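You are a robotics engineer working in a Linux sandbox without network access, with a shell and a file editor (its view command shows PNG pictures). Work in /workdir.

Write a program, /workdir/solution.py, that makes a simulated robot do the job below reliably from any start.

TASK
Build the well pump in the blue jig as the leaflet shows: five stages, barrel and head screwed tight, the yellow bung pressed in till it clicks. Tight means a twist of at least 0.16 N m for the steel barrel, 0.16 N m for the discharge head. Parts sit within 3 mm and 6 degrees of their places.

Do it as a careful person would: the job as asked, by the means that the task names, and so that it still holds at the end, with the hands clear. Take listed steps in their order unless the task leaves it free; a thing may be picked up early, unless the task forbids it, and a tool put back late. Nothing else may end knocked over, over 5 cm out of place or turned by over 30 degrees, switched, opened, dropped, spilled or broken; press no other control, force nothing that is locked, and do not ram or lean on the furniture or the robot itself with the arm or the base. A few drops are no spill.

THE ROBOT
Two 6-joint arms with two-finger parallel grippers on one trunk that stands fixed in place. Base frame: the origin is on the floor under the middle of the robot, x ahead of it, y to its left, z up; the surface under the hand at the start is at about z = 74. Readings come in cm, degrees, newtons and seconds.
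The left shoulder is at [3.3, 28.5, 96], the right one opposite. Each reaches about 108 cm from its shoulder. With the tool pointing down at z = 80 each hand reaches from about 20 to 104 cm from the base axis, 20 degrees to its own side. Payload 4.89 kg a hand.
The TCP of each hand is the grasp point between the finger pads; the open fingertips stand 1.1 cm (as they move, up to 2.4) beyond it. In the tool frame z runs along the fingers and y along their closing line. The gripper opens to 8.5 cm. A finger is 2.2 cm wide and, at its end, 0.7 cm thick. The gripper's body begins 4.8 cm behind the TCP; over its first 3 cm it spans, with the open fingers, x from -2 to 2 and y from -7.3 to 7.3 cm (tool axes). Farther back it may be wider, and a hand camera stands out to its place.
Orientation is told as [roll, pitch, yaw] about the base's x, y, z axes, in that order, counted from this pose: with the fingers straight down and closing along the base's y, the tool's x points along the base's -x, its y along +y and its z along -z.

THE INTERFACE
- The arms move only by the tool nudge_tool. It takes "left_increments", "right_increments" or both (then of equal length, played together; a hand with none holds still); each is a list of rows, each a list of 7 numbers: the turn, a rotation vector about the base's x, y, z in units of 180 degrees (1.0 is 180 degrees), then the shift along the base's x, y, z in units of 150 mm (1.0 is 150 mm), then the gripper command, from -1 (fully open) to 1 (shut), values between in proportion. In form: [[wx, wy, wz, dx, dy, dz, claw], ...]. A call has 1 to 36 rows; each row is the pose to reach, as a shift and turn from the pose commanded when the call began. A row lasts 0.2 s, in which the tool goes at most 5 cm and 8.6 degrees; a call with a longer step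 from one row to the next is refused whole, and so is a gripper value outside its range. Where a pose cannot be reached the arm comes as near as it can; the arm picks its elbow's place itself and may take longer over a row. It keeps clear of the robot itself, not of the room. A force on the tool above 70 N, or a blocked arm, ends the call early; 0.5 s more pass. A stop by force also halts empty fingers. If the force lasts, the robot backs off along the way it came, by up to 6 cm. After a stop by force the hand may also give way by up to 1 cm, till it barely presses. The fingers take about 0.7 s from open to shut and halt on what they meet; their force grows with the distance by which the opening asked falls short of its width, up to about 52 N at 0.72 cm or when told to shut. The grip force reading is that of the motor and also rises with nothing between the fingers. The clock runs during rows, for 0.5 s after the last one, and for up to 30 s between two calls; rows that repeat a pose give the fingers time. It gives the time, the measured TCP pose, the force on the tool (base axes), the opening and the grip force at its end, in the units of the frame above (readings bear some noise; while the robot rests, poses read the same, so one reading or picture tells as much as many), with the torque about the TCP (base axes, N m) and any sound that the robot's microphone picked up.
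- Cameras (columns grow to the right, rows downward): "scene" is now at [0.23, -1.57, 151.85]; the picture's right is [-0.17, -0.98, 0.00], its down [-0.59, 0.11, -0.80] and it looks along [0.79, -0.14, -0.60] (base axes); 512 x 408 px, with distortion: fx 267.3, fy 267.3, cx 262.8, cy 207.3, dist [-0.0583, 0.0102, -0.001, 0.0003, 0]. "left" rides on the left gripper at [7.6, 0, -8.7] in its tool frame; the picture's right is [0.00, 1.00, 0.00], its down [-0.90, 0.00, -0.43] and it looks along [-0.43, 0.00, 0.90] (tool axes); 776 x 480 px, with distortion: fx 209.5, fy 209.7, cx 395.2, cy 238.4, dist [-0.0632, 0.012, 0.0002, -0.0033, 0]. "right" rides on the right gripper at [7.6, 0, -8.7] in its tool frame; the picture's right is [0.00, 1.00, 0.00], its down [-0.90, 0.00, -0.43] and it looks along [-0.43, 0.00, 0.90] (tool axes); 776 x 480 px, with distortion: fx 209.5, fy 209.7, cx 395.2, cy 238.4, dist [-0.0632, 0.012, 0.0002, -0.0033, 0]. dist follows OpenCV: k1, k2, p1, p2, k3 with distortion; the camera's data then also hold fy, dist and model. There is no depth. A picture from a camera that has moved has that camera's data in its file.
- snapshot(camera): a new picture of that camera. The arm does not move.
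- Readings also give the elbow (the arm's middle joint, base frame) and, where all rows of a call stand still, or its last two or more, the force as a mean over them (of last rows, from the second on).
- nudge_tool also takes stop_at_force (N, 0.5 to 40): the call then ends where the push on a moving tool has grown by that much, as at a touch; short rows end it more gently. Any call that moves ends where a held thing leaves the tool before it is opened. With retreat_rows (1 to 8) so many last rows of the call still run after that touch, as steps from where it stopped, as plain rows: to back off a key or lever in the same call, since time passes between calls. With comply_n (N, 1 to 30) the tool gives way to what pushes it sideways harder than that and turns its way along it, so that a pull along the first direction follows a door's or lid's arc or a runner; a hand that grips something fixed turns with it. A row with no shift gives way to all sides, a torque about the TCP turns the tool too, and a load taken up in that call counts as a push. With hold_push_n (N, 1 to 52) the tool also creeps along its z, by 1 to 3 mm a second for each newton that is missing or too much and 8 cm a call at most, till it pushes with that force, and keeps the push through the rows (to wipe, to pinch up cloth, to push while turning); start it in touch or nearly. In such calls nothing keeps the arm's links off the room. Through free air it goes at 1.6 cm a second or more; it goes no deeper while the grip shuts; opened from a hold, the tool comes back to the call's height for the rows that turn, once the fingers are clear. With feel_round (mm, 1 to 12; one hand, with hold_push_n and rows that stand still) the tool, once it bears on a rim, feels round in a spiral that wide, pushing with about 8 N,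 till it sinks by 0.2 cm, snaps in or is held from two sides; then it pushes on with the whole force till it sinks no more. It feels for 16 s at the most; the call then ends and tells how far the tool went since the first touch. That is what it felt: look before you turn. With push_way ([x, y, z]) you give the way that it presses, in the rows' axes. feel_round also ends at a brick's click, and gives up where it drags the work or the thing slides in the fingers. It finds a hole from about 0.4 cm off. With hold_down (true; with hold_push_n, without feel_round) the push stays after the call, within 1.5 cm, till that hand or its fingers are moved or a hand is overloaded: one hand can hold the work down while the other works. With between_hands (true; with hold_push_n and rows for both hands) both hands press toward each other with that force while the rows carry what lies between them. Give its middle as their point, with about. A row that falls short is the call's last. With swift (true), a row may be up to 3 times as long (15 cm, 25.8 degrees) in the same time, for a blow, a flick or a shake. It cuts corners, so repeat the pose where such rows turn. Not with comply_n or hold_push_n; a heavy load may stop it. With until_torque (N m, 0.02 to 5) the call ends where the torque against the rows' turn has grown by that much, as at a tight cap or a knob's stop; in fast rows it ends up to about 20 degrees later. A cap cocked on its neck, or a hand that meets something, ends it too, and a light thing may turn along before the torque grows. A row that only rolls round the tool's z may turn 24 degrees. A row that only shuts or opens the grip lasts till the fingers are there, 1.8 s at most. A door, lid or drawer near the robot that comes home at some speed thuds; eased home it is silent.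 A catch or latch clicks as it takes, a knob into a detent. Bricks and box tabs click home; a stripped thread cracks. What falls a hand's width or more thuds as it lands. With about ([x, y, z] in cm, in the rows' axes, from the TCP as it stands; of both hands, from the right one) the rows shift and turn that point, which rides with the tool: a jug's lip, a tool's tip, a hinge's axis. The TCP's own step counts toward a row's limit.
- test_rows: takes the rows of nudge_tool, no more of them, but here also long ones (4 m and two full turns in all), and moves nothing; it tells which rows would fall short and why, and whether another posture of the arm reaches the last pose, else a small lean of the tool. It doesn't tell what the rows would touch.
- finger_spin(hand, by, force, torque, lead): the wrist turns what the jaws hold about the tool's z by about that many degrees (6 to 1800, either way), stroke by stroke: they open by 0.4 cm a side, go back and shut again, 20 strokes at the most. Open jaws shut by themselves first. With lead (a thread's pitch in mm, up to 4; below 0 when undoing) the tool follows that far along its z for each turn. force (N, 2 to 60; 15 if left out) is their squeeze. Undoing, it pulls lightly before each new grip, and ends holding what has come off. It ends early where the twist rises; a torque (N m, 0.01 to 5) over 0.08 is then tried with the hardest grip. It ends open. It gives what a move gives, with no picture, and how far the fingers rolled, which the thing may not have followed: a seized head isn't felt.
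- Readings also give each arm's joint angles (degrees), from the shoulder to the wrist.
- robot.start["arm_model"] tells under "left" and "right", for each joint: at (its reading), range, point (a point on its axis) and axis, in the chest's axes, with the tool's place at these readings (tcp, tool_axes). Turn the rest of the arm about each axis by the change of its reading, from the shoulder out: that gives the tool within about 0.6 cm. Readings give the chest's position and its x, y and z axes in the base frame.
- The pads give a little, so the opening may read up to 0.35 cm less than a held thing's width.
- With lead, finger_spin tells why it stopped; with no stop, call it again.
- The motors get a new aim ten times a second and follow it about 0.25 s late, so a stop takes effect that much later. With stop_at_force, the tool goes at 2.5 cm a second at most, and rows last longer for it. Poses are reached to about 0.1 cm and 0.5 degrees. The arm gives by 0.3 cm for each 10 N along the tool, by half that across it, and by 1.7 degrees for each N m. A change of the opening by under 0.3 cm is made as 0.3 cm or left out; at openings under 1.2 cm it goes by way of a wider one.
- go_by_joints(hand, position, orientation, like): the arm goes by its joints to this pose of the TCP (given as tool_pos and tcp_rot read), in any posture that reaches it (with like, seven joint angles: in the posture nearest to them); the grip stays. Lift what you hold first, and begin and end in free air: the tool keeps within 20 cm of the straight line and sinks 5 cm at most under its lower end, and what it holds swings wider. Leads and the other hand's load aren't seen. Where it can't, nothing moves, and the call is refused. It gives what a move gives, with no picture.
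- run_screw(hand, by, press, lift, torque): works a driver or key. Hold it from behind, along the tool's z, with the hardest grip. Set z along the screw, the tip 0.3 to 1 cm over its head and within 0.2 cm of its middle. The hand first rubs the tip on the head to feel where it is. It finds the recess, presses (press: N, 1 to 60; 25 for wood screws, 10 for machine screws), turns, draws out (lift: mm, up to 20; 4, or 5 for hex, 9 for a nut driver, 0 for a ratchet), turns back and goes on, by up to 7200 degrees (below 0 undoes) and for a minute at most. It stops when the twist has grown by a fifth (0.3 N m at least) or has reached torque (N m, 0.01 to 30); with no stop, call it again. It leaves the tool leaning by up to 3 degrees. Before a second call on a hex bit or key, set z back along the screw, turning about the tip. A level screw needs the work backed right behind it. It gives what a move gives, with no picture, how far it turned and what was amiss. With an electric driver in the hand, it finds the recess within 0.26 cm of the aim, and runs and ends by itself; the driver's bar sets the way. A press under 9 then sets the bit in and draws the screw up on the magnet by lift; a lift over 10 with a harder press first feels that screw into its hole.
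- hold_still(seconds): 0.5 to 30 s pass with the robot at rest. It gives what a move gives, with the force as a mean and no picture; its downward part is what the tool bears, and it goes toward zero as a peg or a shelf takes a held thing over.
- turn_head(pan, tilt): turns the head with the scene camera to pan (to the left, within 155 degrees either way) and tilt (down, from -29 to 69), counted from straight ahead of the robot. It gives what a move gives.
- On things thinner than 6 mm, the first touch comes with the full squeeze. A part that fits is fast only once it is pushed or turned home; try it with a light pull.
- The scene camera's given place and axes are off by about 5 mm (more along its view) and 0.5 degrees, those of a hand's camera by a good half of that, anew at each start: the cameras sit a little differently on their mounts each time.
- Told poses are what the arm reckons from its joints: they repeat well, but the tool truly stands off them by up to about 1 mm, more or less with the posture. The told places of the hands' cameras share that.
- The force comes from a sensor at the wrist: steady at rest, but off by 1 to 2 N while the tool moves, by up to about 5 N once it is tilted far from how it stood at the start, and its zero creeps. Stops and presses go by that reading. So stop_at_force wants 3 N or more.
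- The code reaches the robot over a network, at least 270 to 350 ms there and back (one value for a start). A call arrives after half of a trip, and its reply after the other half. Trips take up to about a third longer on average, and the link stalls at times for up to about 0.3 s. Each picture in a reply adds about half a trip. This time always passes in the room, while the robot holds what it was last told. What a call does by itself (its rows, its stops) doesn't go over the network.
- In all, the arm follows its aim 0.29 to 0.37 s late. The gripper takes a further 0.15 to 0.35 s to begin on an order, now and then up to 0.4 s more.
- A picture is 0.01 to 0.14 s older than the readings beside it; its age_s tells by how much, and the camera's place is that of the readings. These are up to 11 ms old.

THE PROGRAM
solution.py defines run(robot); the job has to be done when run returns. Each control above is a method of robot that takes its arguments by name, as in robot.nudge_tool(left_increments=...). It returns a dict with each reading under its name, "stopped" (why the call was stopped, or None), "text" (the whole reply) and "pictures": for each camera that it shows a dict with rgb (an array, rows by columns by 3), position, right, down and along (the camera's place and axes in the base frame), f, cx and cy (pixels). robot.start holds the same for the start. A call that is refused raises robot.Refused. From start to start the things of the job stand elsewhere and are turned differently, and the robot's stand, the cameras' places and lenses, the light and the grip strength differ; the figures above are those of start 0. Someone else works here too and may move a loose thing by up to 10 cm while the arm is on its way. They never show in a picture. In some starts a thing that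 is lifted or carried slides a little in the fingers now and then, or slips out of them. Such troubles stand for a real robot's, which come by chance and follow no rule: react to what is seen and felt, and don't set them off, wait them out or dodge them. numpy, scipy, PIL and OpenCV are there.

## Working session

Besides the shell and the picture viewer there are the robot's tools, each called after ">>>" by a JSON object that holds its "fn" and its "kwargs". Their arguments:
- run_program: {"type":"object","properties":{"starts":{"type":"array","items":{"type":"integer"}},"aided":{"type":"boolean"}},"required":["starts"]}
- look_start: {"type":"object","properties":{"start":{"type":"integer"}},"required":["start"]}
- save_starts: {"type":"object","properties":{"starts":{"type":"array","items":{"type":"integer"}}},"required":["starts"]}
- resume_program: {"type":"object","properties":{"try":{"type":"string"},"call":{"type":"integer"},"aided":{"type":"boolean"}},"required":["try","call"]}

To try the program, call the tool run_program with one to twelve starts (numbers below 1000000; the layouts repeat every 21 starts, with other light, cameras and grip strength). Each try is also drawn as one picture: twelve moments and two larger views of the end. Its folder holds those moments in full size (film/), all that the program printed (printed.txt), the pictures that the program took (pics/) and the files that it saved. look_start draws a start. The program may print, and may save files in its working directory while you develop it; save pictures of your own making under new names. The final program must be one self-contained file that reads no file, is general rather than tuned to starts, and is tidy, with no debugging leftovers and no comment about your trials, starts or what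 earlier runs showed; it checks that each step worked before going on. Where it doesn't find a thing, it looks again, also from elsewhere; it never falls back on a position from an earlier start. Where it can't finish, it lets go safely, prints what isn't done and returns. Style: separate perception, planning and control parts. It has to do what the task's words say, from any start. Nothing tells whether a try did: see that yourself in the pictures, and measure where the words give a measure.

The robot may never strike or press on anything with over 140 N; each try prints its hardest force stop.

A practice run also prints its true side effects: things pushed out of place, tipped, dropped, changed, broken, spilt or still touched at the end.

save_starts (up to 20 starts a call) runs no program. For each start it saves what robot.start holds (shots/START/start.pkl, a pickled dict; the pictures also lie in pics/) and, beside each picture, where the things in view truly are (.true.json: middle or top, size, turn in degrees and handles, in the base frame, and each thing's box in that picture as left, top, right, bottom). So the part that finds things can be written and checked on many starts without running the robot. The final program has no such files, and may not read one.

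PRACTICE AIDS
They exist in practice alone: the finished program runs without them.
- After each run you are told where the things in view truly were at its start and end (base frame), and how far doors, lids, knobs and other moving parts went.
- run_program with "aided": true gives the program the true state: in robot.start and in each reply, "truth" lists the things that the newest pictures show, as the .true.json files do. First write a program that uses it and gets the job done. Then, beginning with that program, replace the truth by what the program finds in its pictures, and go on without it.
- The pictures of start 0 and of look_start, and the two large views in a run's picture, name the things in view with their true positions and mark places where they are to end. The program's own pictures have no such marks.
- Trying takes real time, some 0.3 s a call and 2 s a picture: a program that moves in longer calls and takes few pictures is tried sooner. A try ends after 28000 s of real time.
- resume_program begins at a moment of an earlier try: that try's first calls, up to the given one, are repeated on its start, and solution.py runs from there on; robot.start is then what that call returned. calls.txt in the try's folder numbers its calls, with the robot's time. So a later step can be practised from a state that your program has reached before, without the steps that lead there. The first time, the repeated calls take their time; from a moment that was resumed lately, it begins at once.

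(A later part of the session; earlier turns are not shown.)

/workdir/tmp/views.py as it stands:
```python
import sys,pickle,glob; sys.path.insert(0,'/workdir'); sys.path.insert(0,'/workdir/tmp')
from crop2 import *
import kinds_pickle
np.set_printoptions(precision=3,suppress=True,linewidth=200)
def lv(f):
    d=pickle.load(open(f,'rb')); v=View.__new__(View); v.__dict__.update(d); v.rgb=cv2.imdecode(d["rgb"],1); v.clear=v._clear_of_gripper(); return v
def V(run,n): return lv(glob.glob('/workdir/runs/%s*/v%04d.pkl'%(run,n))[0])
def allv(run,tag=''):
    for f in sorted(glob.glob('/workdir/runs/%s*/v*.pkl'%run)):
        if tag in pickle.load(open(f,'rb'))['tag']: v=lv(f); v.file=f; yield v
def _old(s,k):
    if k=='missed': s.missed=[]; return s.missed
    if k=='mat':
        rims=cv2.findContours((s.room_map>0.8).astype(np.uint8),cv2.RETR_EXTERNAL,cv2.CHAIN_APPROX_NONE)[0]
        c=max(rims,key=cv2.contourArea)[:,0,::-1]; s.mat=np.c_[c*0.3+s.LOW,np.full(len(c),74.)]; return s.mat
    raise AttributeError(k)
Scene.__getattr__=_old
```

```bash
cd /workdir && cat src/g_cell*.py
```

```text
class Workcell:
    """Both arms at the bench: looking round, going about and taking things up."""
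    MOST_REGRIPS = 3
    PARK = (52.0, 50.0, 104.0)
    SURVEY = (((72, 44, 97), 180, 0), ((72, 16, 97), 180, 0), ((84, 16, 97), 180, -18), ((86, 44, 97), 180, -18),
              ((78, 44, 99), 100, 10), ((94, 46, 97), 20, 38), ((93, 14, 97), 35, 38))
    JIG_VIEWS = (((-4, 0, 98), 35, 30), ((-1, 0, 88), 55, 45), ((-1, 0, 84), 35, 35), ((-1, 0, 84), 85, 35),
                 ((-4, 3, 97), 85, 30), ((-9, 8, 92), 120, 15), ((-9, 4, 88), 180, -15))

    def __init__(self, robot):
        self.arms = {hand: Arm(robot, hand) for hand in ("left", "right")}
        self.kins = {hand: arm.kin for hand, arm in self.arms.items()}
        self.jig_seen = {}
        self.scene = None
        self.regrips = 0

    @staticmethod
    def mirrored(arm, place, inward, lean, origin=np.zeros(3)):
        """A pose that is given for the left arm, on this arm's side."""
        return Pose(origin + np.array(place, float) * [1, -arm.kin.inward, 1], leaning(arm.kin.inward * inward, lean))

    def look_round(self):
        """Finds the jig, calibrates both cameras on it and takes stock of the bench."""
        views = {hand: [] for hand in self.arms}
        for arm in self.arms.values():
            self.swing(arm, self.mirrored(arm, self.PARK, 180, 0))
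        for hand, arm in self.arms.items():
            for spot in self.SURVEY:
                self.swing(arm, arm.kin.raised(self.mirrored(arm, *spot), 0.0))
                if spot[2] != 10:
                    views[hand].append(arm.look())
            jig = self.find_jig(sum(views.values(), []))
            close = []
            for spot in self.JIG_VIEWS:
                self.swing(arm, arm.kin.raised(self.mirrored(arm, *spot, jig.pos * [1, 1, 0]), 0.0))
                close.append(arm.look())
            arm.mount, self.jig_seen[hand] = calibrate(close, jig)
            for view in views[hand]:
                view.set_mount(arm.mount)
            self.swing(arm, arm.kin.raised(arm.aim, 100.0))
            self.swing(arm, self.mirrored(arm, self.PARK, 180, 0))
        self.scene = Scene(sum(views.values(), []), self.jig_seen["left"])

    @staticmethod
    def find_jig(views):
        found = BenchMap(views, Scene.LOW, Scene.HIGH).candidates(JIG)
        if not found:
            raise Trouble("the jig was not found")
        return found[0].pose

    @staticmethod
    def swing(arm, goal):
        arm.follow(arm.kin.swing(arm.aim, goal))

    def travel(self, arm, goal):
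        """Goes to the goal by a way that is clear of all that is known, with the other arm parked."""
        self.park(self.arms[OTHER_HAND[arm.hand]])
        self.go(arm, goal)

    def go(self, arm, goal, *more_obstacles):
        obstacles = np.vstack([self.scene.obstacles(), *more_obstacles])
        for leg in Clearance(arm.kin, obstacles, arm.gap, arm.load).route(arm.aim, goal):
            arm.follow(leg)

    def park(self, arm):
        goal = self.mirrored(arm, (55.0, 48.0, 98.0), 50, 35)
        if np.linalg.norm(arm.aim.pos - goal.pos) > 8.0:
            self.go(arm, goal)

    def look_from(self, arm, place, swings, back):
        """Takes views from several sides, with the fingertips at the place's height and that far back from it."""
        clearance, views = Clearance(arm.kin, self.scene.obstacles(), arm.gap), []
        for swing in swings:
            pose = viewpoint(clearance, place, swing, back)
            if clearance.at(pose) > 1.0:
                self.travel(arm, pose)
                views.append(arm.look())
        return views or [arm.look()]

    def overlook(self, arm, place):
        """Rises clear of all that may lie there, and takes views of a place from above."""
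        top = max(self.scene.pump_top() + 4.0, BENCH + 17.0, place[2] + 2.0)
        self.travel(arm, arm.kin.raised(arm.aim, top))
        return self.look_from(arm, place * LEVEL + UP * top, (20.0, 55.0, 90.0), 7.0)

    def locate(self, arm, kind, place, views=None):
        """Looks round a place for a missing thing from above, and then again from close by. Returns whether it is there."""
        thing = self.scene.search(kind, views or self.overlook(arm, place), place)
        if thing is None:
            return False
        arm = min(self.arms.values(), key=lambda a: np.linalg.norm(thing.middle - a.kin.base) - 25.0 * (a is arm))
        views = self.look_from(arm, thing.middle * LEVEL + UP * (thing.top + 4.5), (105.0, 60.0, 16.0), 10.0)
        self.scene.things.remove(thing)
        return self.scene.search(kind, views, thing.middle, 9.0) is not None

    def search_bench(self, kind):
        """Looks over the whole bench for a missing thing, and then closely at whatever may be it."""
        views, scene = [], self.scene
        for arm in self.arms.values():
            arm.open_on_the_way(arm.FULL_GAP)
            for spot in self.SURVEY:
                self.travel(arm, arm.kin.raised(self.mirrored(arm, *spot), scene.pump_top() + 7))
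                views.append(arm.look())
        bench = BenchMap(views, Scene.LOW, Scene.HIGH)
        scene.take_stock(bench)
        for place in () if scene.choice_of(kind) else Silhouettes(kind, bench, scene).places():
            if self.locate(self.arms["left" if place[1] > 0 else "right"], kind, place):
                break
        if not scene.choice_of(kind):
            raise Trouble(f"the {kind.name} was not found")

    def sight(self, arm, thing):
        """Looks at a thing on the bench. Returns the view, or None if the thing is no longer there."""
        view = arm.look()
        self.scene.update(view, thing)
        return view if thing in self.scene.things else None

    def inspect(self, arm, grasp):
        """Measures the thing and its turn from close by. Returns whether it is still there."""
        thing, views = grasp.thing, []
        if thing.tumbled or (self.scene.is_in_pump(thing) and not thing.kind.flats):
            return True
        for pose in viewing_poses(arm.kin, self.scene, grasp):
            self.travel(arm, pose)
            views.append(self.sight(arm, thing))
            if views[-1] is None:
                return False
        thing.pose = keyed(thing.kind, views, thing.pose)
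        return True

    def take(self, kind, choose):
        """Puts down what is held, and takes up a thing of this kind by the grasp that choose(hands, things) gives.

        Returns the arm, or None if there is no grasp.
        """
        for arm in self.arms.values():
            if arm.load:
                self.put_down(arm)
        for _ in range(6):
            if not self.scene.choice_of(kind):
                self.search_bench(kind)
            grasp = choose(list(self.arms), self.scene.choice_of(kind))
            if grasp is None:
                return None
            arm, thing = self.arms[grasp.hand], grasp.thing
            arm.open_on_the_way(grasp.load.opening)
            if self.inspect(arm, grasp):
                grasp = choose([arm.hand], [thing])
                if grasp and self.grip(arm, grasp):
                    return arm
            if thing.tumbled:
                self.scene.things.remove(thing)
                self.locate(arm, kind, thing.middle)
        raise Trouble(f"the {kind.name} could not be taken up")

    def grip(self, arm, grasp):
        """Comes down on a thing, shuts the fingers and lifts it, unless it is in the pump. Returns whether it is held."""
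        scene, thing, kind = self.scene, grasp.thing, grasp.thing.kind
        self.travel(arm, grasp.tool.shifted(UP * grasp.approach(scene)))
        if self.sight(arm, thing) is None:
            return False
        above = grasp.tool.shifted(UP * grasp.approach(scene))
        arm.move(above)
        arm.feel(grasp.tool, 0.4, 6.0)
        if arm.aim.pos[2] > grasp.tool.pos[2] + (0.7 if thing.tumbled else 0.35) or not self.shut(arm, grasp):
            scene.missed.append(grasp.tool)
            arm.set_gap(grasp.load.opening)
            arm.move(above)
            return False
        arm.rest()
        in_tool = arm.measured.inverse() @ thing.pose if thing.standing else grasp.load.in_tool
        scene.things.remove(thing)
        self.count_as_held(arm, Load(kind, in_tool, arm.gap if thing.tumbled else kind.grip_width, not thing.tumbled))
        if not scene.is_in_pump(thing):
            on_pump = thing.tumbled and scene.off_axis(thing.middle) < kind.radius + 3.0
            rise = max(4.0 if kind is SHAFT else 2.5, on_pump * scene.pump_top() + 1.0 - thing.solid()[:, 2].min())
            arm.move(arm.aim.shifted(UP * rise), 0.7)
            if thing.standing:
                self.check_hold(arm, with_key=kind is not HOUSING)
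        return True

    def shut(self, arm, grasp):
        """Shuts the fingers. Returns whether the opening shows that they hold the thing as planned."""
        thing, kind = grasp.thing, grasp.thing.kind
        if kind is SHAFT and thing.standing:
            return self.shut_on_flats(arm, grasp)
        arm.set_gap(0.0)
        if thing.tumbled:
            return arm.gap > 0.6 * kind.grip_width
        return kind.grip_width - 0.5 < arm.gap < grasp.load.width + 0.25

    @staticmethod
    def shut_on_flats(arm, grasp):
        """Shuts the fingers on the shaft from one side after another, till the opening shows them on its flats."""
        straight, shaft = arm.aim, grasp.thing
        for twist in (0.0, 20.0, -20.0, 10.0):
            if twist:
                arm.set_gap(grasp.load.opening)
                arm.move(straight.turned(turn(UP, twist), shaft.pose.pos))
            arm.set_gap(0.0)
            if -0.2 < arm.gap - SHAFT.grip_width < 0.03:
                shaft.pose = upright(shaft.pose.pos, azimuth_of(arm.aim.axis))
                return True
        return False

    @staticmethod
    def measure_hold(arm, with_key):
        """Corrects the load's pose by a new view. Returns the view and whether it shows the load about as it was."""
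        view, kind = arm.look(), arm.load.kind
        pose = measure_held(kind, view, arm.part)
        if pose is not None:
            arm.load.in_tool = view.tool.inverse() @ (keyed(kind, [view], pose) if with_key else pose)
        return view.past([Thing(kind, arm.part).solid()]), pose is not None

    def check_hold(self, arm, with_key=False, retreat=None):
        """Looks at how the load sits in the fingers; in doubt, again from the retreat, where the pump is not behind it.

        Returns the view, in which the load hides what is behind it.
        """
        view, sits = self.measure_hold(arm, with_key)
        if sits or self.regrips >= self.MOST_REGRIPS:
            return view
        load, start = arm.load, arm.aim
        sag = load.kind.height - load.kind.grip[1]
        arm.move(start.shifted(UP * sag), 0.7)
        if retreat:
            arm.move(retreat.shifted(UP * sag))
            if self.measure_hold(arm, with_key)[1]:
                arm.move(start, 1.0)
                return view
        self.regrips += 1
        load.measured, load.sag = False, sag
        raise Slid(f"the {load.kind.name} has slid in the fingers")

    def count_as_held(self, arm, load):
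        arm.load = load
        self.scene.held.append(load.kind)

    def count_as_released(self, arm):
        """Returns the load that the hand had."""
        load, arm.load = arm.load, None
        self.scene.held.remove(load.kind)
        return load

    def let_go(self, arm):
        arm.set_gap(self.count_as_released(arm).opening)

    def put_down(self, arm):
        """Puts the load on a free spot of the bench: on its foot if the hold allows it, else on its side or its head."""
        load, kind, scene = arm.load, arm.load.kind, self.scene
        poses = (place_to_put(arm.kin, scene, load, arm.part.pos, tip) for tip in (0.0, 90.0, 180.0))
        pose = next(filter(None, poses), None)
        if pose is None:
            raise Trouble(f"no room to put the {kind.name} down")
        goal = load.tool_for(pose)
        self.travel(arm, goal.shifted(UP * (3.0 + load.sag)))
        arm.move(goal.shifted(UP * (1.2 + load.sag)))
        arm.feel(goal.shifted(-UP * 1.5), 0.15, 5.0)
        thing = Thing(kind, pose.shifted((arm.part.pos - pose.pos) * LEVEL))
        self.let_go(arm)
        arm.move(arm.aim.shifted(-arm.aim.axis * 6.0), 1.0)
        if load.measured and (thing.standing or kind is BARREL):
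            scene.things.append(thing)
        else:
            self.locate(arm, kind, thing.middle)

    def hand_over(self, giver):
        """Lets the other hand take the load by its top, if it can. Returns the arm that holds it then."""
        taker = self.arms[OTHER_HAND[giver.hand]]
        plan = handover(giver.kin, taker.kin, self.scene, giver.load)
        if plan is None:
            return giver
        part, hold = plan
        self.travel(giver, giver.load.tool_for(part))
        giver.rest()
        tool, away = hold.tool_for(giver.part), giver.part.axis * HANDOVER_GAP
        taker.open_on_the_way(hold.opening)
        self.go(taker, tool.shifted(away), giver.aim.apply(hand_points(giver.gap)))
        taker.feel(tool, 0.3, 6.0)
        taker.set_gap(0.0)
        if abs(taker.gap - hold.width) > 0.5:
            taker.set_gap(hold.opening)
            taker.move(tool.shifted(away), 1.0)
            return giver
        self.let_go(giver)
        self.count_as_held(taker, hold)
        giver.move(giver.aim.shifted(-away), 1.0)
        return taker

    def bring_out(self, kind, only=None):
        """Takes a thing of this kind that does not stand, or stands where it is awkward, and puts it down in the open."""
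        def choose(hands, things):
            return grasp_for_righting(self.kins, hands, self.scene, [thing for thing in things if only in (None, thing)])

        arm = self.take(kind, choose)
        if arm is None:
            raise Trouble(f"no way to take the {kind.name}")
        self.put_down(self.hand_over(arm) if arm.load.lean > 90.0 and not kind.is_long else arm)

    def fetch(self, step, key):
        """Takes up the step's part such that it can go into the pump. Returns the arm."""
        def choose(hands, things):
            kins = {hand: self.kins[hand] for hand in hands}
            return grasp_for_fitting(kins, self.scene, [thing for thing in things if thing.standing], step, key)

        for _ in range(6):
            arm = self.take(step.kind, choose)
            if arm:
                return arm
            self.bring_out(step.kind)
        raise Trouble(f"no way to take the {step.kind.name}")
```

```bash
cd /workdir && cat src/c4_scene*.py && cat tmp/t49.py && cat tmp/t62.py && nproc
```

```text
def best_views(views, thing, count=2):
    """The views that show the thing wholly, from near and from steeply above."""
    def merit(view):
        toward = view.camera.pos - thing.middle
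        return view.sees(view.project(thing.surface())).mean() ** 3 * unit(toward)[2] ** 2 / np.linalg.norm(toward)

    return sorted(views, key=merit, reverse=True)[:count]


def confirm(thing, views, reach=0.7):
    """Measures a thing on the bench by its edges; the score falls where they are missing."""
    def fit(view):
        if thing.standing:
            fits = [fit_part(kind, [view], thing.pose, [1, 1, 0, 0, 0, 0], search) for search in (0.0, reach)]
        else:
            fits = [fit_lying(kind, [view], thing.pose.turned(turn(UP, angle), thing.middle), reach) for angle in (0, -6, 6)]
        return max(fits, key=lambda found: found[1])

    kind = thing.kind
    if thing.tumbled or not kind.edges:
        return thing
    poses, supports = zip(*map(fit, best_views(views, thing)))
    return replace(thing, pose=poses[np.argmax(supports)], score=thing.score * float(ramp(np.array(supports), 0.3, 0.65).mean()))


class Scene:
    """What is known of the bench: the loose things, the jig with the pump in it, and the furniture behind."""
    LOW, HIGH = np.array([55.0, -78.0]), np.array([120.0, 78.0])
    LEAFLET_SLOPE, REACH = 0.5, 108.0

    def __init__(self, views, jig):
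        self.jig = Thing(JIG, Pose(np.r_[jig.pos[:2], BENCH], jig.rot))
        self.things, self.pump, self.held = [], [], []
        self.missed = []  # tool poses at which a grip has failed
        bench = BenchMap(views, self.LOW, self.HIGH)
        furniture = bench.furniture()
        self.room_map = ndimage.distance_transform_edt(~furniture) * bench.CELL
        self.walls = self._walls(bench, furniture)
        rims = cv2.findContours((self.room_map > 0.8).astype(np.uint8), cv2.RETR_EXTERNAL, cv2.CHAIN_APPROX_NONE)[0]
        self.mat = np.minimum(bench.cells[tuple(max(rims, key=cv2.contourArea)[:, 0, ::-1].T)], [self.REACH, np.inf, np.inf])
        self.take_stock(bench)

    def _walls(self, bench, furniture):
        """Points on the cartons, which rise straight up, and on the leaflet, which leans back."""
        brown = np.max([bench.layer(index, "brass", 0.0)[0] for index in range(len(bench.views))], 0)
        brown = ndimage.uniform_filter(brown * furniture, (15, 25)) / (ndimage.uniform_filter(furniture * 1.0, (15, 25)) + 1e-3)
        points = []
        for column in range(0, furniture.shape[1], 4):
            covered = np.flatnonzero(furniture[:, column] & (bench.cells[:, column, 0] > self.jig.pose.pos[0]))
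            if len(covered) and bench.cells[covered[0], column, 0] > self.jig.pose.pos[0] + JIG.radius:
                foot = bench.cells[covered[0], column]
                slope = 0.0 if brown[covered[0], column] > 0.6 else self.LEAFLET_SLOPE
                points += [foot + [slope * z + depth, 0, z] for z in np.arange(0, 26, 1.5) for depth in (0, 4)]
        return np.array(points).reshape(-1, 3)

    def room(self, places):
        """How far places on the mat are from its end or from the furniture."""
        cells = np.clip(np.round((places[..., :2] - self.LOW) / BenchMap.CELL), 0, np.array(self.room_map.shape) - 1)
        return self.room_map[tuple(np.moveaxis(cells.astype(int), -1, 0))]

    def mat_in(self, view):
        """A mask of the pixels that look at the mat and not at the furniture on it."""
        mask = cv2.fillPoly(np.zeros(view.clear.shape, np.uint8), [view.project(self.mat).round().astype(np.int32)], 1)
        for pixel, distance in zip(view.project(self.walls), np.linalg.norm(self.walls - view.camera.pos, axis=1)):
            cv2.circle(mask, (int(pixel[0]), int(pixel[1])), math.ceil(1.8 * view.focal[0] / distance), 0, -1)
        return mask

    def off_axis(self, place):
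        """How far a place is from the pump's axis."""
        return np.linalg.norm((place - self.jig.pose.pos)[:2])

    def is_in_pump(self, thing):
        return thing.standing and self.off_axis(thing.pose.pos) < 1.2

    def is_free(self, thing):
        others = self.things + [self.jig]
        return (self.room(thing.middle) > 0.6 * thing.kind.radius
                and all(thing.distance(o) > 0.7 * (thing.kind.radius + o.kind.radius) for o in others))

    def missing(self, kind):
        """How many things of this kind are neither known on the bench nor in a hand nor in the pump."""
        return kind.count - sum(thing.kind is kind for thing in self.things + self.pump) - self.held.count(kind)

    def candidates(self, kind, bench):
        """Where a thing of this kind may be: at free places that the map shows, or, for the shaft, in its stand."""
        stands = [thing.pose for thing in self.things if thing.kind is STAND and kind is SHAFT]
        return ([Thing(SHAFT, pose.shifted(UP * SHAFT_IN_STAND)) for pose in stands]
                + [thing for thing in bench.candidates(kind, 0.15) if self.is_free(thing)])

    def take_stock(self, bench, least=0.17):
        """Adds the missing things that the map shows standing, the most distinct kinds first."""
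        for kind in filter(self.missing, LOOSE_KINDS):
            found = [confirm(thing, bench.views) for thing in self.candidates(kind, bench)]
            for thing in sorted(found, key=lambda t: -t.score):
                if thing.score > least and self.missing(kind) and (kind is SHAFT or self.is_free(thing)):
                    self.things.append(thing)

    def review(self, views, place):
        """Checks the things near a place: notes shifts, and forgets those in whose stead there is bare mat.

        Returns the others that are not seen as they were.
        """
        bare, doubtful = [colour_classes(view)["bench"] * view.clear for view in views], []
        for thing in [t for t in self.things if np.linalg.norm((t.middle - place)[:2]) < 20 and not self.is_in_pump(t)]:
            share = np.mean([view.read(mat, view.project(thing.surface())).mean() for view, mat in zip(views, bare)])
            seen = confirm(replace(thing, score=1.0), views, 1.0)
            if share > 0.7 and (seen.score < 0.3 or thing.tumbled):
                self.things.remove(thing)
            elif seen.score < 0.3:
                doubtful.append(thing)
            elif seen.score > 0.7 and np.linalg.norm(seen.middle - thing.middle) > 0.4:
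                thing.pose = seen.pose
        return doubtful

    def update(self, view, target):
        """Measures the target anew and forgets what has gone; then looks near by for what is missing."""
        if target.tumbled or self.is_in_pump(target):
            return
        seen = confirm(replace(target, score=1.0), [view], 1.0)
        bench = BenchMap([view], target.middle[:2] - 20, target.middle[:2] + 20)
        if seen.score > 0.5:
            target.pose = seen.pose
        else:
            self.things = [t for t in self.things if not (t is target or (target.kind is SHAFT and t.distance(target) < 2))]
            if target.kind is not SHAFT and Silhouettes(target.kind, bench, self).score(target.pose) > 0.6:
                self.things.append(target)
        self.review([view], target.middle)
        self.take_stock(bench, 0.4)

    def search(self, kind, views, place, reach=20.0):
        """Adds the missing thing of this kind that lies round a place, and the neighbours that it has knocked aside.

        Returns the thing, or None.
        """
        bench, before = BenchMap(views, place[:2] - reach, place[:2] + reach), list(self.things)
        doubtful = [thing for thing in self.review(views, place) if thing.kind is not kind]
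        gone = [thing for thing in before if thing not in self.things]
        self.things = [thing for thing in self.things if thing not in doubtful]
        self.take_stock(bench, 0.4)
        for thing in doubtful:
            self.things += [thing] * (self.missing(thing.kind) > 0)
        found = [thing for thing in self.things if thing.kind is kind and thing not in before]
        if self.missing(kind) and len(found) <= sum(thing.kind is kind for thing in gone):
            found += self.add_tumbled(kind, bench, 0.3)
        for thing in gone:
            if thing.kind is not kind and self.missing(thing.kind):
                self.add_tumbled(thing.kind, bench, 0.6)
        for thing in found:
            self.settle_side(thing, views)
        return found[-1] if found else None

    def settle_side(self, thing, views):
        """Decides which end of a fallen thing is up, which its silhouette hardly tells.

        A disc that may be propped on a neighbour counts as face up till it has been brought into the open.
        """
        kind = thing.kind
        face_up = thing.pose if thing.pose.axis[2] > 0 else thing.pose @ kind.flip
        if kind in REVERSIBLE or (kind.is_flat and face_up.tilt < 45.0):
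            thing.pose = face_up
        if kind not in REVERSIBLE and not kind.is_long and face_up.tilt < 1.0:
            if shows_top(kind, views, face_up):
                thing.pose = face_up
            else:
                thing.tumbled = True
                nearest = np.linalg.norm((self.obstacles(without=thing) - thing.middle)[:, :2], axis=1).min()
                thing.pose = face_up @ kind.flip if nearest > kind.radius + 0.3 else thing.pose

    def add_tumbled(self, kind, bench, least):
        """Adds a thing of this kind that the map shows lying in any way. Returns it in a list, which may be empty."""
        thing = Silhouettes(kind, bench, self).find()
        found = [thing] if thing and thing.score > least and self.room(thing.middle) > 0.5 else []
        self.things += found
        return found

    def choice_of(self, kind):
        """The things of this kind from which to take the next; one that has gone astray comes first."""
        things = [thing for thing in self.things if thing.kind is kind]
        return [thing for thing in things if not thing.standing or self.is_in_pump(thing)] or things

    def pump_top(self):
        return max((t.pose.pos[2] + t.kind.height for t in self.pump), default=POCKET_FLOOR + POCKET_DEPTH)

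    def foreseen(self, count):
        """The scene as it will be when that many steps are done."""
        later, used_up = copy.copy(self), {step.kind for step in STEPS} - {step.kind for step in STEPS[count:]}
        later.things = [thing for thing in self.things if thing.kind not in used_up]
        later.pump = [Thing(step.kind, self.jig.pose.shifted(UP * (POCKET_FLOOR - BENCH + step.seat))) for step in STEPS[:count]]
        return later

    def obstacles(self, without=None, with_pump=True, with_walls=True):
        jig = Outline.join([Outline.polygon(rectangle(*JIG_PLATE, JIG_FLOOR + 0.5), BLUE, 18, 0.0),
                            Outline.polygon(rectangle(JIG_POCKET + 0.6, JIG_POCKET + 0.6, JIG_FLOOR + JIG_WALL), BLUE)])
        solid = [thing.surface() for thing in self.things + self.pump * with_pump if thing is not without]
        return np.vstack([self.walls] * with_walls + [self.jig.pose.apply(jig.points)] + solid)

    def free_spots(self, near):
        """Places on the mat with room all round, the best first."""
        spots = np.array([[x, y, BENCH] for x in np.arange(68.0, 95.0, 2.0) for y in np.arange(-50.0, 51.0, 2.0)])
        room = np.minimum(cKDTree(self.obstacles()[:, :2]).query(spots[:, :2])[0], self.room(spots))
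        cost = 0.15 * np.linalg.norm((spots - near)[:, :2], axis=1) - np.minimum(room, 12.0) + 0.1 * np.abs(spots[:, 0] - 82)
        return [spots[k] for k in np.argsort(cost) if room[k] > 5.0]
import sys,time; sys.path.insert(0,'/workdir/tmp')
from views import *
import pump
W={'suction housing':'housing','strainer band':'band','pump shaft':'pump shaft','valve seat':'seat'}
def case(f):
    s,kind,place,n,k,truth=pickle.load(open(f,'rb')); run=f.split('/')[1]
    fs=[g for g in sorted(glob.glob('runs/%s/v*.pkl'%run)) if int(g[-8:-4])<=n][-k:]; views=[lv(g) for g in fs]
    if not hasattr(s,'mat'):
        rims=cv2.findContours((s.room_map>0.8).astype(np.uint8),cv2.RETR_EXTERNAL,cv2.CHAIN_APPROX_NONE)[0]
        c=max(rims,key=cv2.contourArea)[:,0,::-1]; s.mat=np.c_[c*0.3+s.LOW,np.full(len(c),74.)]
    T={}
    for v in views:
        for t in v.truth or []: T[t['name'],tuple(np.round(t['centre']))]=t
    mine=[t for t in T.values() if kind.name in t['name'] or kind.name.split()[-1] in t['name'].split() and 'stand' not in t['name']]
    known=[t for t in s.things+s.pump if t.kind is kind]
    mine=[t for t in mine if all(np.linalg.norm(k.middle-t['centre'])>1.5 for k in known)]
    # how wrong the known things are
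    wrong=0
    for t in T.values():
        if np.linalg.norm((np.array(t['centre'])-place)[:2])<20 and t not in mine and 'jig' not in t['name'] and all(np.linalg.norm(k.middle-t['centre'])>1.0 for k in s.things+s.pump): wrong+=1
    return s,kind,place,views,mine,wrong
if __name__=='__main__':
    fs=sorted(glob.glob('runs/020_*/search_*.pkl'),key=lambda f:(f.split('/')[1],int(f.split('_')[-1][:-4])))[int(sys.argv[1])::int(sys.argv[2])]
    for f in fs:
        s,kind,place,views,mine,wrong=case(f); t0=time.time()
        th=s.search(kind,views,place)
        mine=sorted(mine,key=lambda t:np.linalg.norm(np.array(t['centre'])-(th.middle if th else place)))
        tr=mine[0] if mine else None
        err=np.linalg.norm(th.middle-tr['centre']) if th and tr else -1
        print(f[14:-4].replace('/search',''),'%-8s'%kind.name[-8:],'w%d'%wrong,'%.0fs'%(time.time()-t0),'est',(th.middle.round(1),round(th.pose.tilt),round(float(th.score),2),'T' if th.tumbled else 'S') if th else None,'true',(tr['centre'],tr['tilt'],'d%.0f'%np.linalg.norm((tr['centre']-place)[:2])) if tr else None,'err %.1f'%err,flush=True)
import sys,time; sys.path.insert(0,'/workdir/tmp')
from views import *
for d in sorted(glob.glob('runs/021_*')+glob.glob('runs/019_*')+glob.glob('runs/023_*'))[int(sys.argv[1])::2]:
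    try: n,b=pickle.load(open(d+'/state_b0.pkl','rb'))
    except Exception as e: continue
    vs=[lv(f) for f in sorted(glob.glob(d+'/v*.pkl')) if int(f[-8:-4])<=n]
    views=[]
    for h in ('left','right'):
        mine=[v for v in vs if v.hand==h][:6]
        for v in mine: v.set_mount(b.cell.arms[h].mount)
        views+=mine
    t0=time.time(); s=Scene(views,b.cell.jig_seen['left']); old=b.cell.scene.things
    diff=[t.kind.name for t in s.things if min((np.linalg.norm(t.middle-o.middle) for o in old if o.kind is t.kind),default=9)>0.5]
    sh=[t for t in s.things if t.kind is SHAFT]
    print(d[5:],'%.0fs'%(time.time()-t0),len(s.things),len(old),'missing',[k.name for k in LOOSE_KINDS if s.missing(k)],'diff',diff,'shaft',[(round(t.score,2),t.pose.pos[2]) for t in sh],'least',min((round(t.score,2),t.kind.name) for t in s.things),flush=True)
2
```

```bash
cd /workdir && cat src/e_plan*.py
```

```text
ARM_RADIUS = 7.0
CARRYING_HEIGHT = 3.0
MOST_LEAN = 68.0
HANDOVER_GAP = 6.0
OTHER_HAND = {"left": "right", "right": "left"}


@dataclass
class Load:
    """A thing in the fingers, with its pose in tool axes, measured or only guessed, and its width between the pads.

    sag: how much lower it may hang than that pose says.
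    """
    kind: Kind
    in_tool: Pose
    width: float
    measured: bool = True
    sag: float = 0.0

    @property
    def way(self):
        """The azimuth toward which the fingers point, in the thing's own axes."""
        return azimuth_of(self.in_tool.rot[2])

    @property
    def lean(self):
        """How far the fingers lean from upright when the thing stands on its foot."""
        return 180.0 - self.in_tool.tilt

    @property
    def opening(self):
        """The gap at which the fingers come to the thing and leave it."""
        return min(self.width + (2.5 if self.kind.is_long else 1.5), 8.5)

    def flipped(self):
        """The same hold, with the thing's other end counted as its foot."""
        return replace(self, in_tool=self.in_tool @ self.kind.flip)

    def tool_for(self, pose):
        return pose @ self.in_tool.inverse()

    def solid(self):
        solid = Thing(self.kind, self.in_tool).solid()
        return np.vstack([solid, solid - self.in_tool.axis * self.sag]) if self.sag else solid


@lru_cache(maxsize=None)
def hand_faces(gap):
    return [ConvexHull(solid).equations for solid in gripper_solids(gap) + WRIST_SOLIDS]


def distance_to(faces, points):
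    """About how near the points come to a convex solid."""
    return np.max(points @ faces[:, :3].T + faces[:, 3], 1).min(initial=10.0)


class Clearance:
    """Tells how near an arm, its hand and its load come to the obstacles."""

    def __init__(self, kin, obstacles, gap, load=None):
        self.kin, self.obstacles, self.load = kin, obstacles, load
        self.most_strain = 0.0
        self.faces = hand_faces(round(gap, 1)) + ([ConvexHull(load.solid()).equations] if load else [])
        self.corners = np.vstack(WRIST_SOLIDS + gripper_solids(gap)[::2] + ([load.solid()] if load else []))

    def at(self, pose):
        """The least distance; far below zero where the pose is out of reach."""
        joints = self.kin.solve(pose)
        if self.kin.strain(joints) > self.most_strain:
            return -10.0
        near = pose.inverse().apply(self.obstacles[np.linalg.norm(self.obstacles - pose.pos, axis=1) < 22])
        room = [distance_to(faces, near) for faces in self.faces]
        links = np.vstack([self.kin.chain(joints)[1], pose.pos - 20 * pose.axis])
        for a, b in zip(links, links[1:]):
            along = np.clip((self.obstacles - a) @ (b - a) / ((b - a) @ (b - a)), 0, 1)
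            room.append(np.linalg.norm(self.obstacles - a - along[:, None] * (b - a), axis=1).min() - ARM_RADIUS)
        return min(*room, links[:, 2].min() - ARM_RADIUS - BENCH, pose.apply(self.corners)[:, 2].min() - BENCH)

    def along(self, poses):
        least = 10.0
        for pose in poses:
            least = min(least, self.at(pose))
            if least < -5:
                break
        return least

    def carrying_height(self, pose, needed):
        """The least height of the tool, over the same place, at which it has about the needed room."""
        lowest = pose.shifted(UP * (BENCH + CARRYING_HEIGHT - pose.apply(self.load.solid())[:, 2].min()))
        costs = []
        for rise in np.arange(0.0, 30.0, 0.75):
            lack = max(needed - self.at(lowest.shifted(UP * rise)), 0.0)
            costs.append((rise + 20.0 * lack, lowest.pos[2] + rise))
            if not lack:
                break
        return min(costs)[1]

    def low_route(self, start, goal, bow):
        """Poses, on a way bowed sideways so far, that keep the load close over the bench and over what stands on it."""
        poses = [start] + self.kin.swing(start, goal, 2.0)
        index, aside = np.arange(len(poses)), cross(UP, unit((goal.pos - start.pos) * LEVEL))
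        poses = [pose.shifted(aside * bow * math.sin(math.pi * k / index[-1])) for k, pose in enumerate(poses)]
        needed = np.minimum(2.0, np.minimum(self.at(start) + 0.4 * index, self.at(goal) + 0.4 * index[::-1]) - 0.4)
        heights = np.array([start.pos[2], *map(self.carrying_height, poses[1:-1], needed[1:]), goal.pos[2]])
        ramped = np.max(heights - 1.5 * np.maximum(np.abs(index - index[:, None]) - 1, 0), 1)
        corners = [start, *(pose.shifted(UP * (z - pose.pos[2])) for pose, z in zip(poses, ramped)), goal]
        rows = [row for a, b in zip(corners, corners[1:]) for row in line(a, b, 2.6, 8.1)]
        return rows if self.along(rows) > min(needed.min(), 0.8) else None

    def lowest_route(self, start, goal):
        """The low route that goes round what is tall rather than over it, or None if none is clear."""
        options = []
        for bow in (0.0, 5.0, -5.0, 10.0, -10.0):
            rows = self.low_route(start, goal, bow)
            if rows:
                options.append((np.mean([row.pos[2] for row in rows]) + 0.25 * abs(bow), rows))
                if options[-1][0] < max(start.pos[2], goal.pos[2]) + 1.5:
                    break
        return min(options, key=lambda option: option[0])[1] if options else None

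    def route(self, start, goal):
        """Legs, each a list of poses, from start to goal: up, across and down, as low as is safe."""
        self.most_strain = 1.0 + max(self.kin.strain(self.kin.solve(pose)) for pose in (start, goal))
        low = self.load and np.linalg.norm((goal.pos - start.pos)[:2]) > 1.0 and self.lowest_route(start, goal)
        if low:
            return [low]
        needed = min(2.5, self.at(start) - 0.2, self.at(goal) - 0.2)
        options = []
        for height in (0.0, 83.0, 86.0, 90.0, 95.0, 100.0, 106.0, 112.0):
            up, down = self.kin.raised(start, height), self.kin.raised(goal, height)
            legs = [line(start, up), self.kin.swing(up, down), line(down, goal)]
            room = min(self.along(legs[0] + legs[2]), self.along(legs[1]) - (1.0 if len(legs[1]) > 3 else 0.0))
            legs = [leg for leg, a, b in zip(legs, (start, None, down), (up, None, goal))
                    if a is None or np.linalg.norm(a.pos - b.pos) > 0.01]
            if room >= needed:
                return legs
            options.append((room, legs))
        room, legs = max(options, key=lambda option: option[0])
        if room < min(needed, 0.0) - 0.5:
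            raise Trouble("no free way for the arm")
        return legs


def held_as(kind, lean, height, inset, camera_under):
    """The load when the thing is upright and the pads' lowest corners are at that height, inset behind its axis."""
    rot = leaning(0.0, lean)
    corner = rot @ np.array([-PAD_HALF_WIDTH, 0.0, tip_length(kind.grip_width)])
    tool = Pose(np.array([-inset, 0.0, height]) - corner, rot).spun(180.0 * camera_under)
    return Load(kind, tool.inverse(), kind.grip_width)


def column(pose, height, step=2.0):
    """Poses from that height above the pose down to it."""
    return [pose.shifted(UP * h) for h in np.linspace(height, 0, math.ceil(abs(height) / step) + 1)]


@dataclass
class Grasp:
    """A way to take a thing; frame is the load's frame in the thing's axes, where the two differ."""
    hand: str
    thing: Thing
    load: Load
    cost: float
    frame: Pose = Pose(np.zeros(3))

    @property
    def tool(self):
        return self.load.tool_for(self.thing.pose @ self.frame)

    @property
    def lowest(self):
        """How low the fingertips come, open or shut."""
        gaps, tool = (self.load.kind.grip_width, self.load.opening), self.tool
        return min(tool.apply(pad)[:, 2].min() for gap in gaps for pad in pads(gap))

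    def approach(self, scene):
        """From how far above the fingers come down on the thing."""
        return max(self.thing.top, scene.pump_top() * scene.is_in_pump(self.thing)) + 1.0 - self.lowest


def upright_grasps(hand, kin, thing, for_fitting):
    """The ways to hold an upright thing; for fitting, the camera has to look down on it and the pads to lie on its flats."""
    kind, outward = thing.kind, kin.outward(thing.middle)
    _, height, inset = kind.grip
    styles = [(0.0, kind.lean, False), (1.4, kind.lean + 7.0, False), (3.0, kind.lean + 15.0, False)]
    if not for_fitting:
        styles += [(2.0, 20.0, False), (3.0, 8.0, False), (3.0, 15.0, True), (4.0, 35.0, True)]
    pitch = (kind.flats if for_fitting else kind.flats / 5) or 8.0
    for cost, lean, camera_under in styles:
        load = held_as(kind, lean, height, min(inset * max(35.0 / lean, 1.0), 1.0), camera_under)
        for azimuth in np.arange(0.0, 360.0, pitch) + (thing.pose.yaw if kind.flats else outward):
            swing = wrap(kin.inward * (azimuth - outward))
            skew = abs(wrap(azimuth - thing.pose.yaw, kind.flats)) if kind.flats else 0.0
            if camera_under or abs(swing) > 14:
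                turned = replace(load, in_tool=load.in_tool.spun(thing.pose.yaw - azimuth), width=load.width + 0.02 * skew)
                yield Grasp(hand, thing, turned, cost + 0.015 * abs(swing - 38) + 0.1 * skew)


def wall_holds(kind, height, lean, camera_under):
    """The holds on a thing's wall that keep it off the palm, the deepest first."""
    palm, _, _, _, _, *wrist = hand_faces(kind.grip_width)
    for depth in (1.55, 1.0, 0.55, 0.35):
        load = held_as(kind, lean, height, 2 * PAD_HALF_WIDTH * math.cos(math.radians(lean)) - depth, camera_under)
        if min(distance_to(faces, Thing(kind, load.in_tool).surface()) for faces in (palm, *wrist)) > 0.5:
            yield load


def wall_grasps(hand, kin, thing):
    """The ways to hold a thing by its wall however it lies: from either end, with the pads about level."""
    kind, floor = thing.kind, thing.pose.apply(thing.kind.rims)[..., 2].min()
    styles = ((0.0, 60.0, False), (0.5, 66.0, False), (0.5, 53.0, False), (1.5, 50.0, True), (1.0, 35.0, False),
              (1.5, 35.0, True), (2.0, 15.0, False))
    ends, offsets = (Pose(np.zeros(3)), kind.flip), (0.0, 3.0, -3.0) if kind.is_long else (0.0,)
    for end, offset, (cost, lean, camera_under) in itertools.product(ends, offsets, styles):
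        head_first = end is kind.flip and not thing.either_way
        height = kind.height / 2 - 1.2 + offset if kind.is_long else 0.3 if head_first else kind.grip[1]
        loads = [replace(load.flipped() if head_first else load, width=2 * kind.radius)
                 for load in wall_holds(kind, height, lean, camera_under)]
        for spin in np.arange(-180.0, 180.0, 12.0) + azimuth_of(-(thing.pose @ end).rot[2]):
            frame = end.spun(spin) @ kind.flip if head_first else end.spun(spin)
            roll = abs(math.degrees(math.asin((thing.pose @ frame).rot[2, 1])))
            for load in loads if roll < 25 else ():
                grasp = Grasp(hand, thing, load, cost + 0.08 * roll + abs(offset), frame)
                slant = 180 - grasp.tool.tilt
                if slant < MOST_LEAN and kin.is_handy(grasp.tool) and grasp.lowest > floor + 0.1:
                    grasp.cost += 0.06 * max(slant - 40, 0)
                    yield grasp
                    break


def clear_grasps(kins, scene, thing, for_fitting, least=0.0):
    """Yields the grasps on a thing that are in reach and have at least that much room."""
    obstacles = scene.obstacles(without=thing, with_pump=not scene.is_in_pump(thing))
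    for hand, kin in kins.items():
        for grasp in upright_grasps(hand, kin, thing, for_fitting) if thing.standing else wall_grasps(hand, kin, thing):
            room = Clearance(kin, obstacles, grasp.load.opening).along(column(grasp.tool, grasp.approach(scene), 3.0)[::-1])
            if room > least:
                grasp.cost += 0.04 * np.linalg.norm(thing.middle - kin.base) - 4 * min(room, 1.2)
                grasp.cost += 2.0 * sum(len(line(grasp.tool, tool, 2.5, 20.0)) == 1 for tool in scene.missed)
                yield grasp


def possible_grasps(kins, scene, things, for_fitting):
    """The clear grasps on any of these things, best first."""
    return sorted((grasp for thing in things for grasp in clear_grasps(kins, scene, thing, for_fitting)), key=lambda g: g.cost)


def shut_in(kins, scene):
    """The things near the jig that can be taken now, but hardly when the pump has grown to the last step of their kind."""
    last = {step.kind: count for count, step in enumerate(STEPS)}
    return [thing for thing in scene.things if last.get(thing.kind, 0) > len(scene.pump) and scene.off_axis(thing.middle) < 15.0
            and not any(clear_grasps(kins, scene.foreseen(last[thing.kind]), thing, False, 0.5))
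            and any(clear_grasps(kins, scene, thing, False, 0.5))]


def fitting_yaws(kin, scene, load, step, key):
    """(cost, yaw) of the ways in which the hand can bring its load down into the pump, best first."""
    foot = scene.jig.pose.pos * LEVEL + UP * (POCKET_FLOOR + step.seat)
    clearance = Clearance(kin, scene.obstacles(with_pump=False), load.opening)
    outward, options = kin.outward(foot), []
    yaws = np.arange(0.0, 360.0, step.key or 8.0) + (key if step.key else outward - load.way)
    for yaw in yaws:
        swing = wrap(kin.inward * (yaw + load.way - outward))
        if 14 < swing < 110:
            room = clearance.along(column(load.tool_for(upright(foot, yaw)), scene.pump_top() + 1.5 - foot[2], 6.0))
            if room > 0.2:
                options.append((0.03 * abs(swing - 38) - 3 * min(room, 1.2), float(yaw)))
    return sorted(options)


def grasp_for_fitting(kins, scene, things, step, key):
    """The best grasp after which the thing can go straight into the pump, or None."""
    options = []
    for grasp in possible_grasps(kins, scene, things, True):
        yaws = fitting_yaws(kins[grasp.hand], scene, grasp.load, step, key)
        if yaws:
            options.append((grasp.cost + yaws[0][0], grasp))
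        if len(options) >= (8 if step.key else 3):
            break
    return min(options, key=lambda option: option[0])[1] if options else None


def place_to_put(kin, scene, load, near, tip):
    """A pose on a free spot at which the hand can put its load down, tipped by that angle from standing; or None."""
    if abs(load.lean - tip) > MOST_LEAN:
        return None
    obstacles = scene.obstacles()
    clearance, others = Clearance(kin, obstacles, load.opening), cKDTree(obstacles)
    for spot in scene.free_spots(near)[:90:3]:
        for swing in sorted(np.arange(-170.0, 180.0, 15.0), key=lambda s: abs(s - 40)):
            azimuth = kin.outward(spot) + kin.inward * swing + 180.0 * (load.lean < tip)
            pose = load.kind.resting(turn(heading(azimuth + 90), tip) @ turn(UP, azimuth - load.way), spot)
            tool, surface = load.tool_for(pose), Thing(load.kind, pose).surface()
            if (kin.is_handy(tool) and min(others.query(surface)[0].min(), scene.room(surface).min()) > 2.0
                    and clearance.along(column(tool, 8.0, 4.0)[::-1]) > 0.8):
                return pose
    return None


def meeting_poses(left, right):
    """Poses of a part in which two tools, given in its axes, face each other over the front of the bench; low ones first."""
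    def frame(across, common):
        return np.column_stack([across, common, cross(across, common)])

    own = frame(unit(right.axis - left.axis), unit(right.axis + left.axis))
    for height, ahead, yaw in itertools.product((11.0, 15.0, 20.0), (35.0, 15.0, 55.0, -5.0), (0.0, 20.0, -20.0)):
        rot = turn(UP, yaw) @ frame(heading(90.0), turn([0, 1, 0], -ahead) @ -UP) @ own.T
        yield Pose(np.array([69.0, 0.0, BENCH + height]), rot)


def handover(giver, taker, scene, load):
    """The pose in which an arm offers its load to the other, and the other's hold on it, from its top; or None."""
    kind, obstacles, options = load.kind, scene.obstacles(), []
    offering = Clearance(giver, obstacles, load.opening)
    hand = load.in_tool.inverse().apply(np.vstack([hand_points(load.width), hand_points(load.opening)]))
    for spin in (90.0, -90.0):
        hold = held_as(kind, 35.0, kind.grip[1] + 0.1, kind.grip[2] - 0.2, False)
        hold = replace(hold, in_tool=hold.in_tool.spun(spin - load.way), measured=False)
        tools = [held.in_tool.inverse() for held in (load, hold)]
        for part in meeting_poses(*tools[::-int(giver.inward)]):
            taking = Clearance(taker, np.vstack([obstacles, part.apply(hand)]), hold.opening)
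            if (offering.along((part @ tools[0]).shifted(-part.axis * back) for back in (0.0, HANDOVER_GAP)) > 1.0
                    and taking.along((part @ tools[1]).shifted(part.axis * back) for back in (0.0, 2.0, HANDOVER_GAP)) > 0.4):
                options.append((part, hold))
                break
    return min(options, key=lambda option: option[0].pos[2], default=None)


def grasp_for_righting(kins, hands, scene, things):
    """The best grasp after which the thing can be stood in the open, else handed over, else laid down; or None."""
    def stands(grasp):
        return place_to_put(kins[grasp.hand], scene, grasp.load, grasp.thing.middle, 0.0)

    def passes(grasp):
        return handover(kins[grasp.hand], kins[OTHER_HAND[grasp.hand]], scene, grasp.load)

    grasps = possible_grasps({hand: kins[hand] for hand in hands}, scene, things, False)
    by_top = [grasp for grasp in grasps if grasp.load.lean < MOST_LEAN]
    by_foot = [grasp for grasp in grasps if grasp.load.lean > 90.0 and not grasp.load.kind.is_long]
    return next(itertools.chain(filter(stands, by_top[:12]), filter(passes, by_foot[:6]), grasps), None)


def viewpoint(clearance, place, swing, back):
    """A clear pose with the fingertips about that far back from a place, swung inward from the line to the shoulder."""
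    kin, options = clearance.kin, []
    for higher, farther, turned in itertools.product((0, 4, 8, 14), (0, 4), (0, 15, -15, 30, -30)):
        azimuth = kin.outward(place) + kin.inward * max(swing + turned, 16)
        pose = kin.raised(Pose(place + UP * higher - heading(azimuth) * (back + farther), leaning(azimuth, 35.0)), 0.0)
        options.append((clearance.at(pose), pose))
        if options[-1][0] > 2.0:
            break
    return max(options, key=lambda option: option[0])[1]


def viewing_poses(kin, scene, grasp):
    """Poses from which to look at a thing before taking it; the housing's foot shows only from the sides."""
    thing, clearance = grasp.thing, Clearance(kin, scene.obstacles(), grasp.load.opening)
    top = thing.middle * LEVEL + UP * thing.top
    wished = np.clip(wrap(kin.inward * (azimuth_of(grasp.tool.axis) - kin.outward(top))), 18, 80)
    if thing.kind is HOUSING:
        return [viewpoint(clearance, top + UP * 5.0, swing, 8.0) for swing in (wished + (45 if wished < 40 else -30), wished)]
    return [viewpoint(clearance, top + UP * (4.5 if top[2] > BENCH + 10 else 9.0), wished, 3.0)]


def staging_pose(kin, scene, load, pose):
    """The lowest clear pose under this one, from which the hand can rise straight to it."""
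    clearance = Clearance(kin, scene.obstacles(), load.width, load)
    for lower in column(pose, -25.0, 1.0)[::-1]:
        if clearance.at(lower) < 2.3:
            break
        pose = lower
    return pose


def turning_range(kin, scene, tool, axis, gap):
    """The least and the greatest angle by which the tool can go round an upright axis."""
    clearance = Clearance(kin, scene.obstacles(with_pump=False), gap)

    def farthest(way, most):
        angles = np.arange(2.0, most, 2.0) * way
        clear = itertools.takewhile(lambda a: clearance.at(tool.turned(turn(UP, a), axis)) > 0.5, angles)
        return max(clear, key=abs, default=0.0)

    first = farthest(-kin.inward, 94.0)
    return sorted((first, farthest(kin.inward, 94.0 - abs(first))))
```

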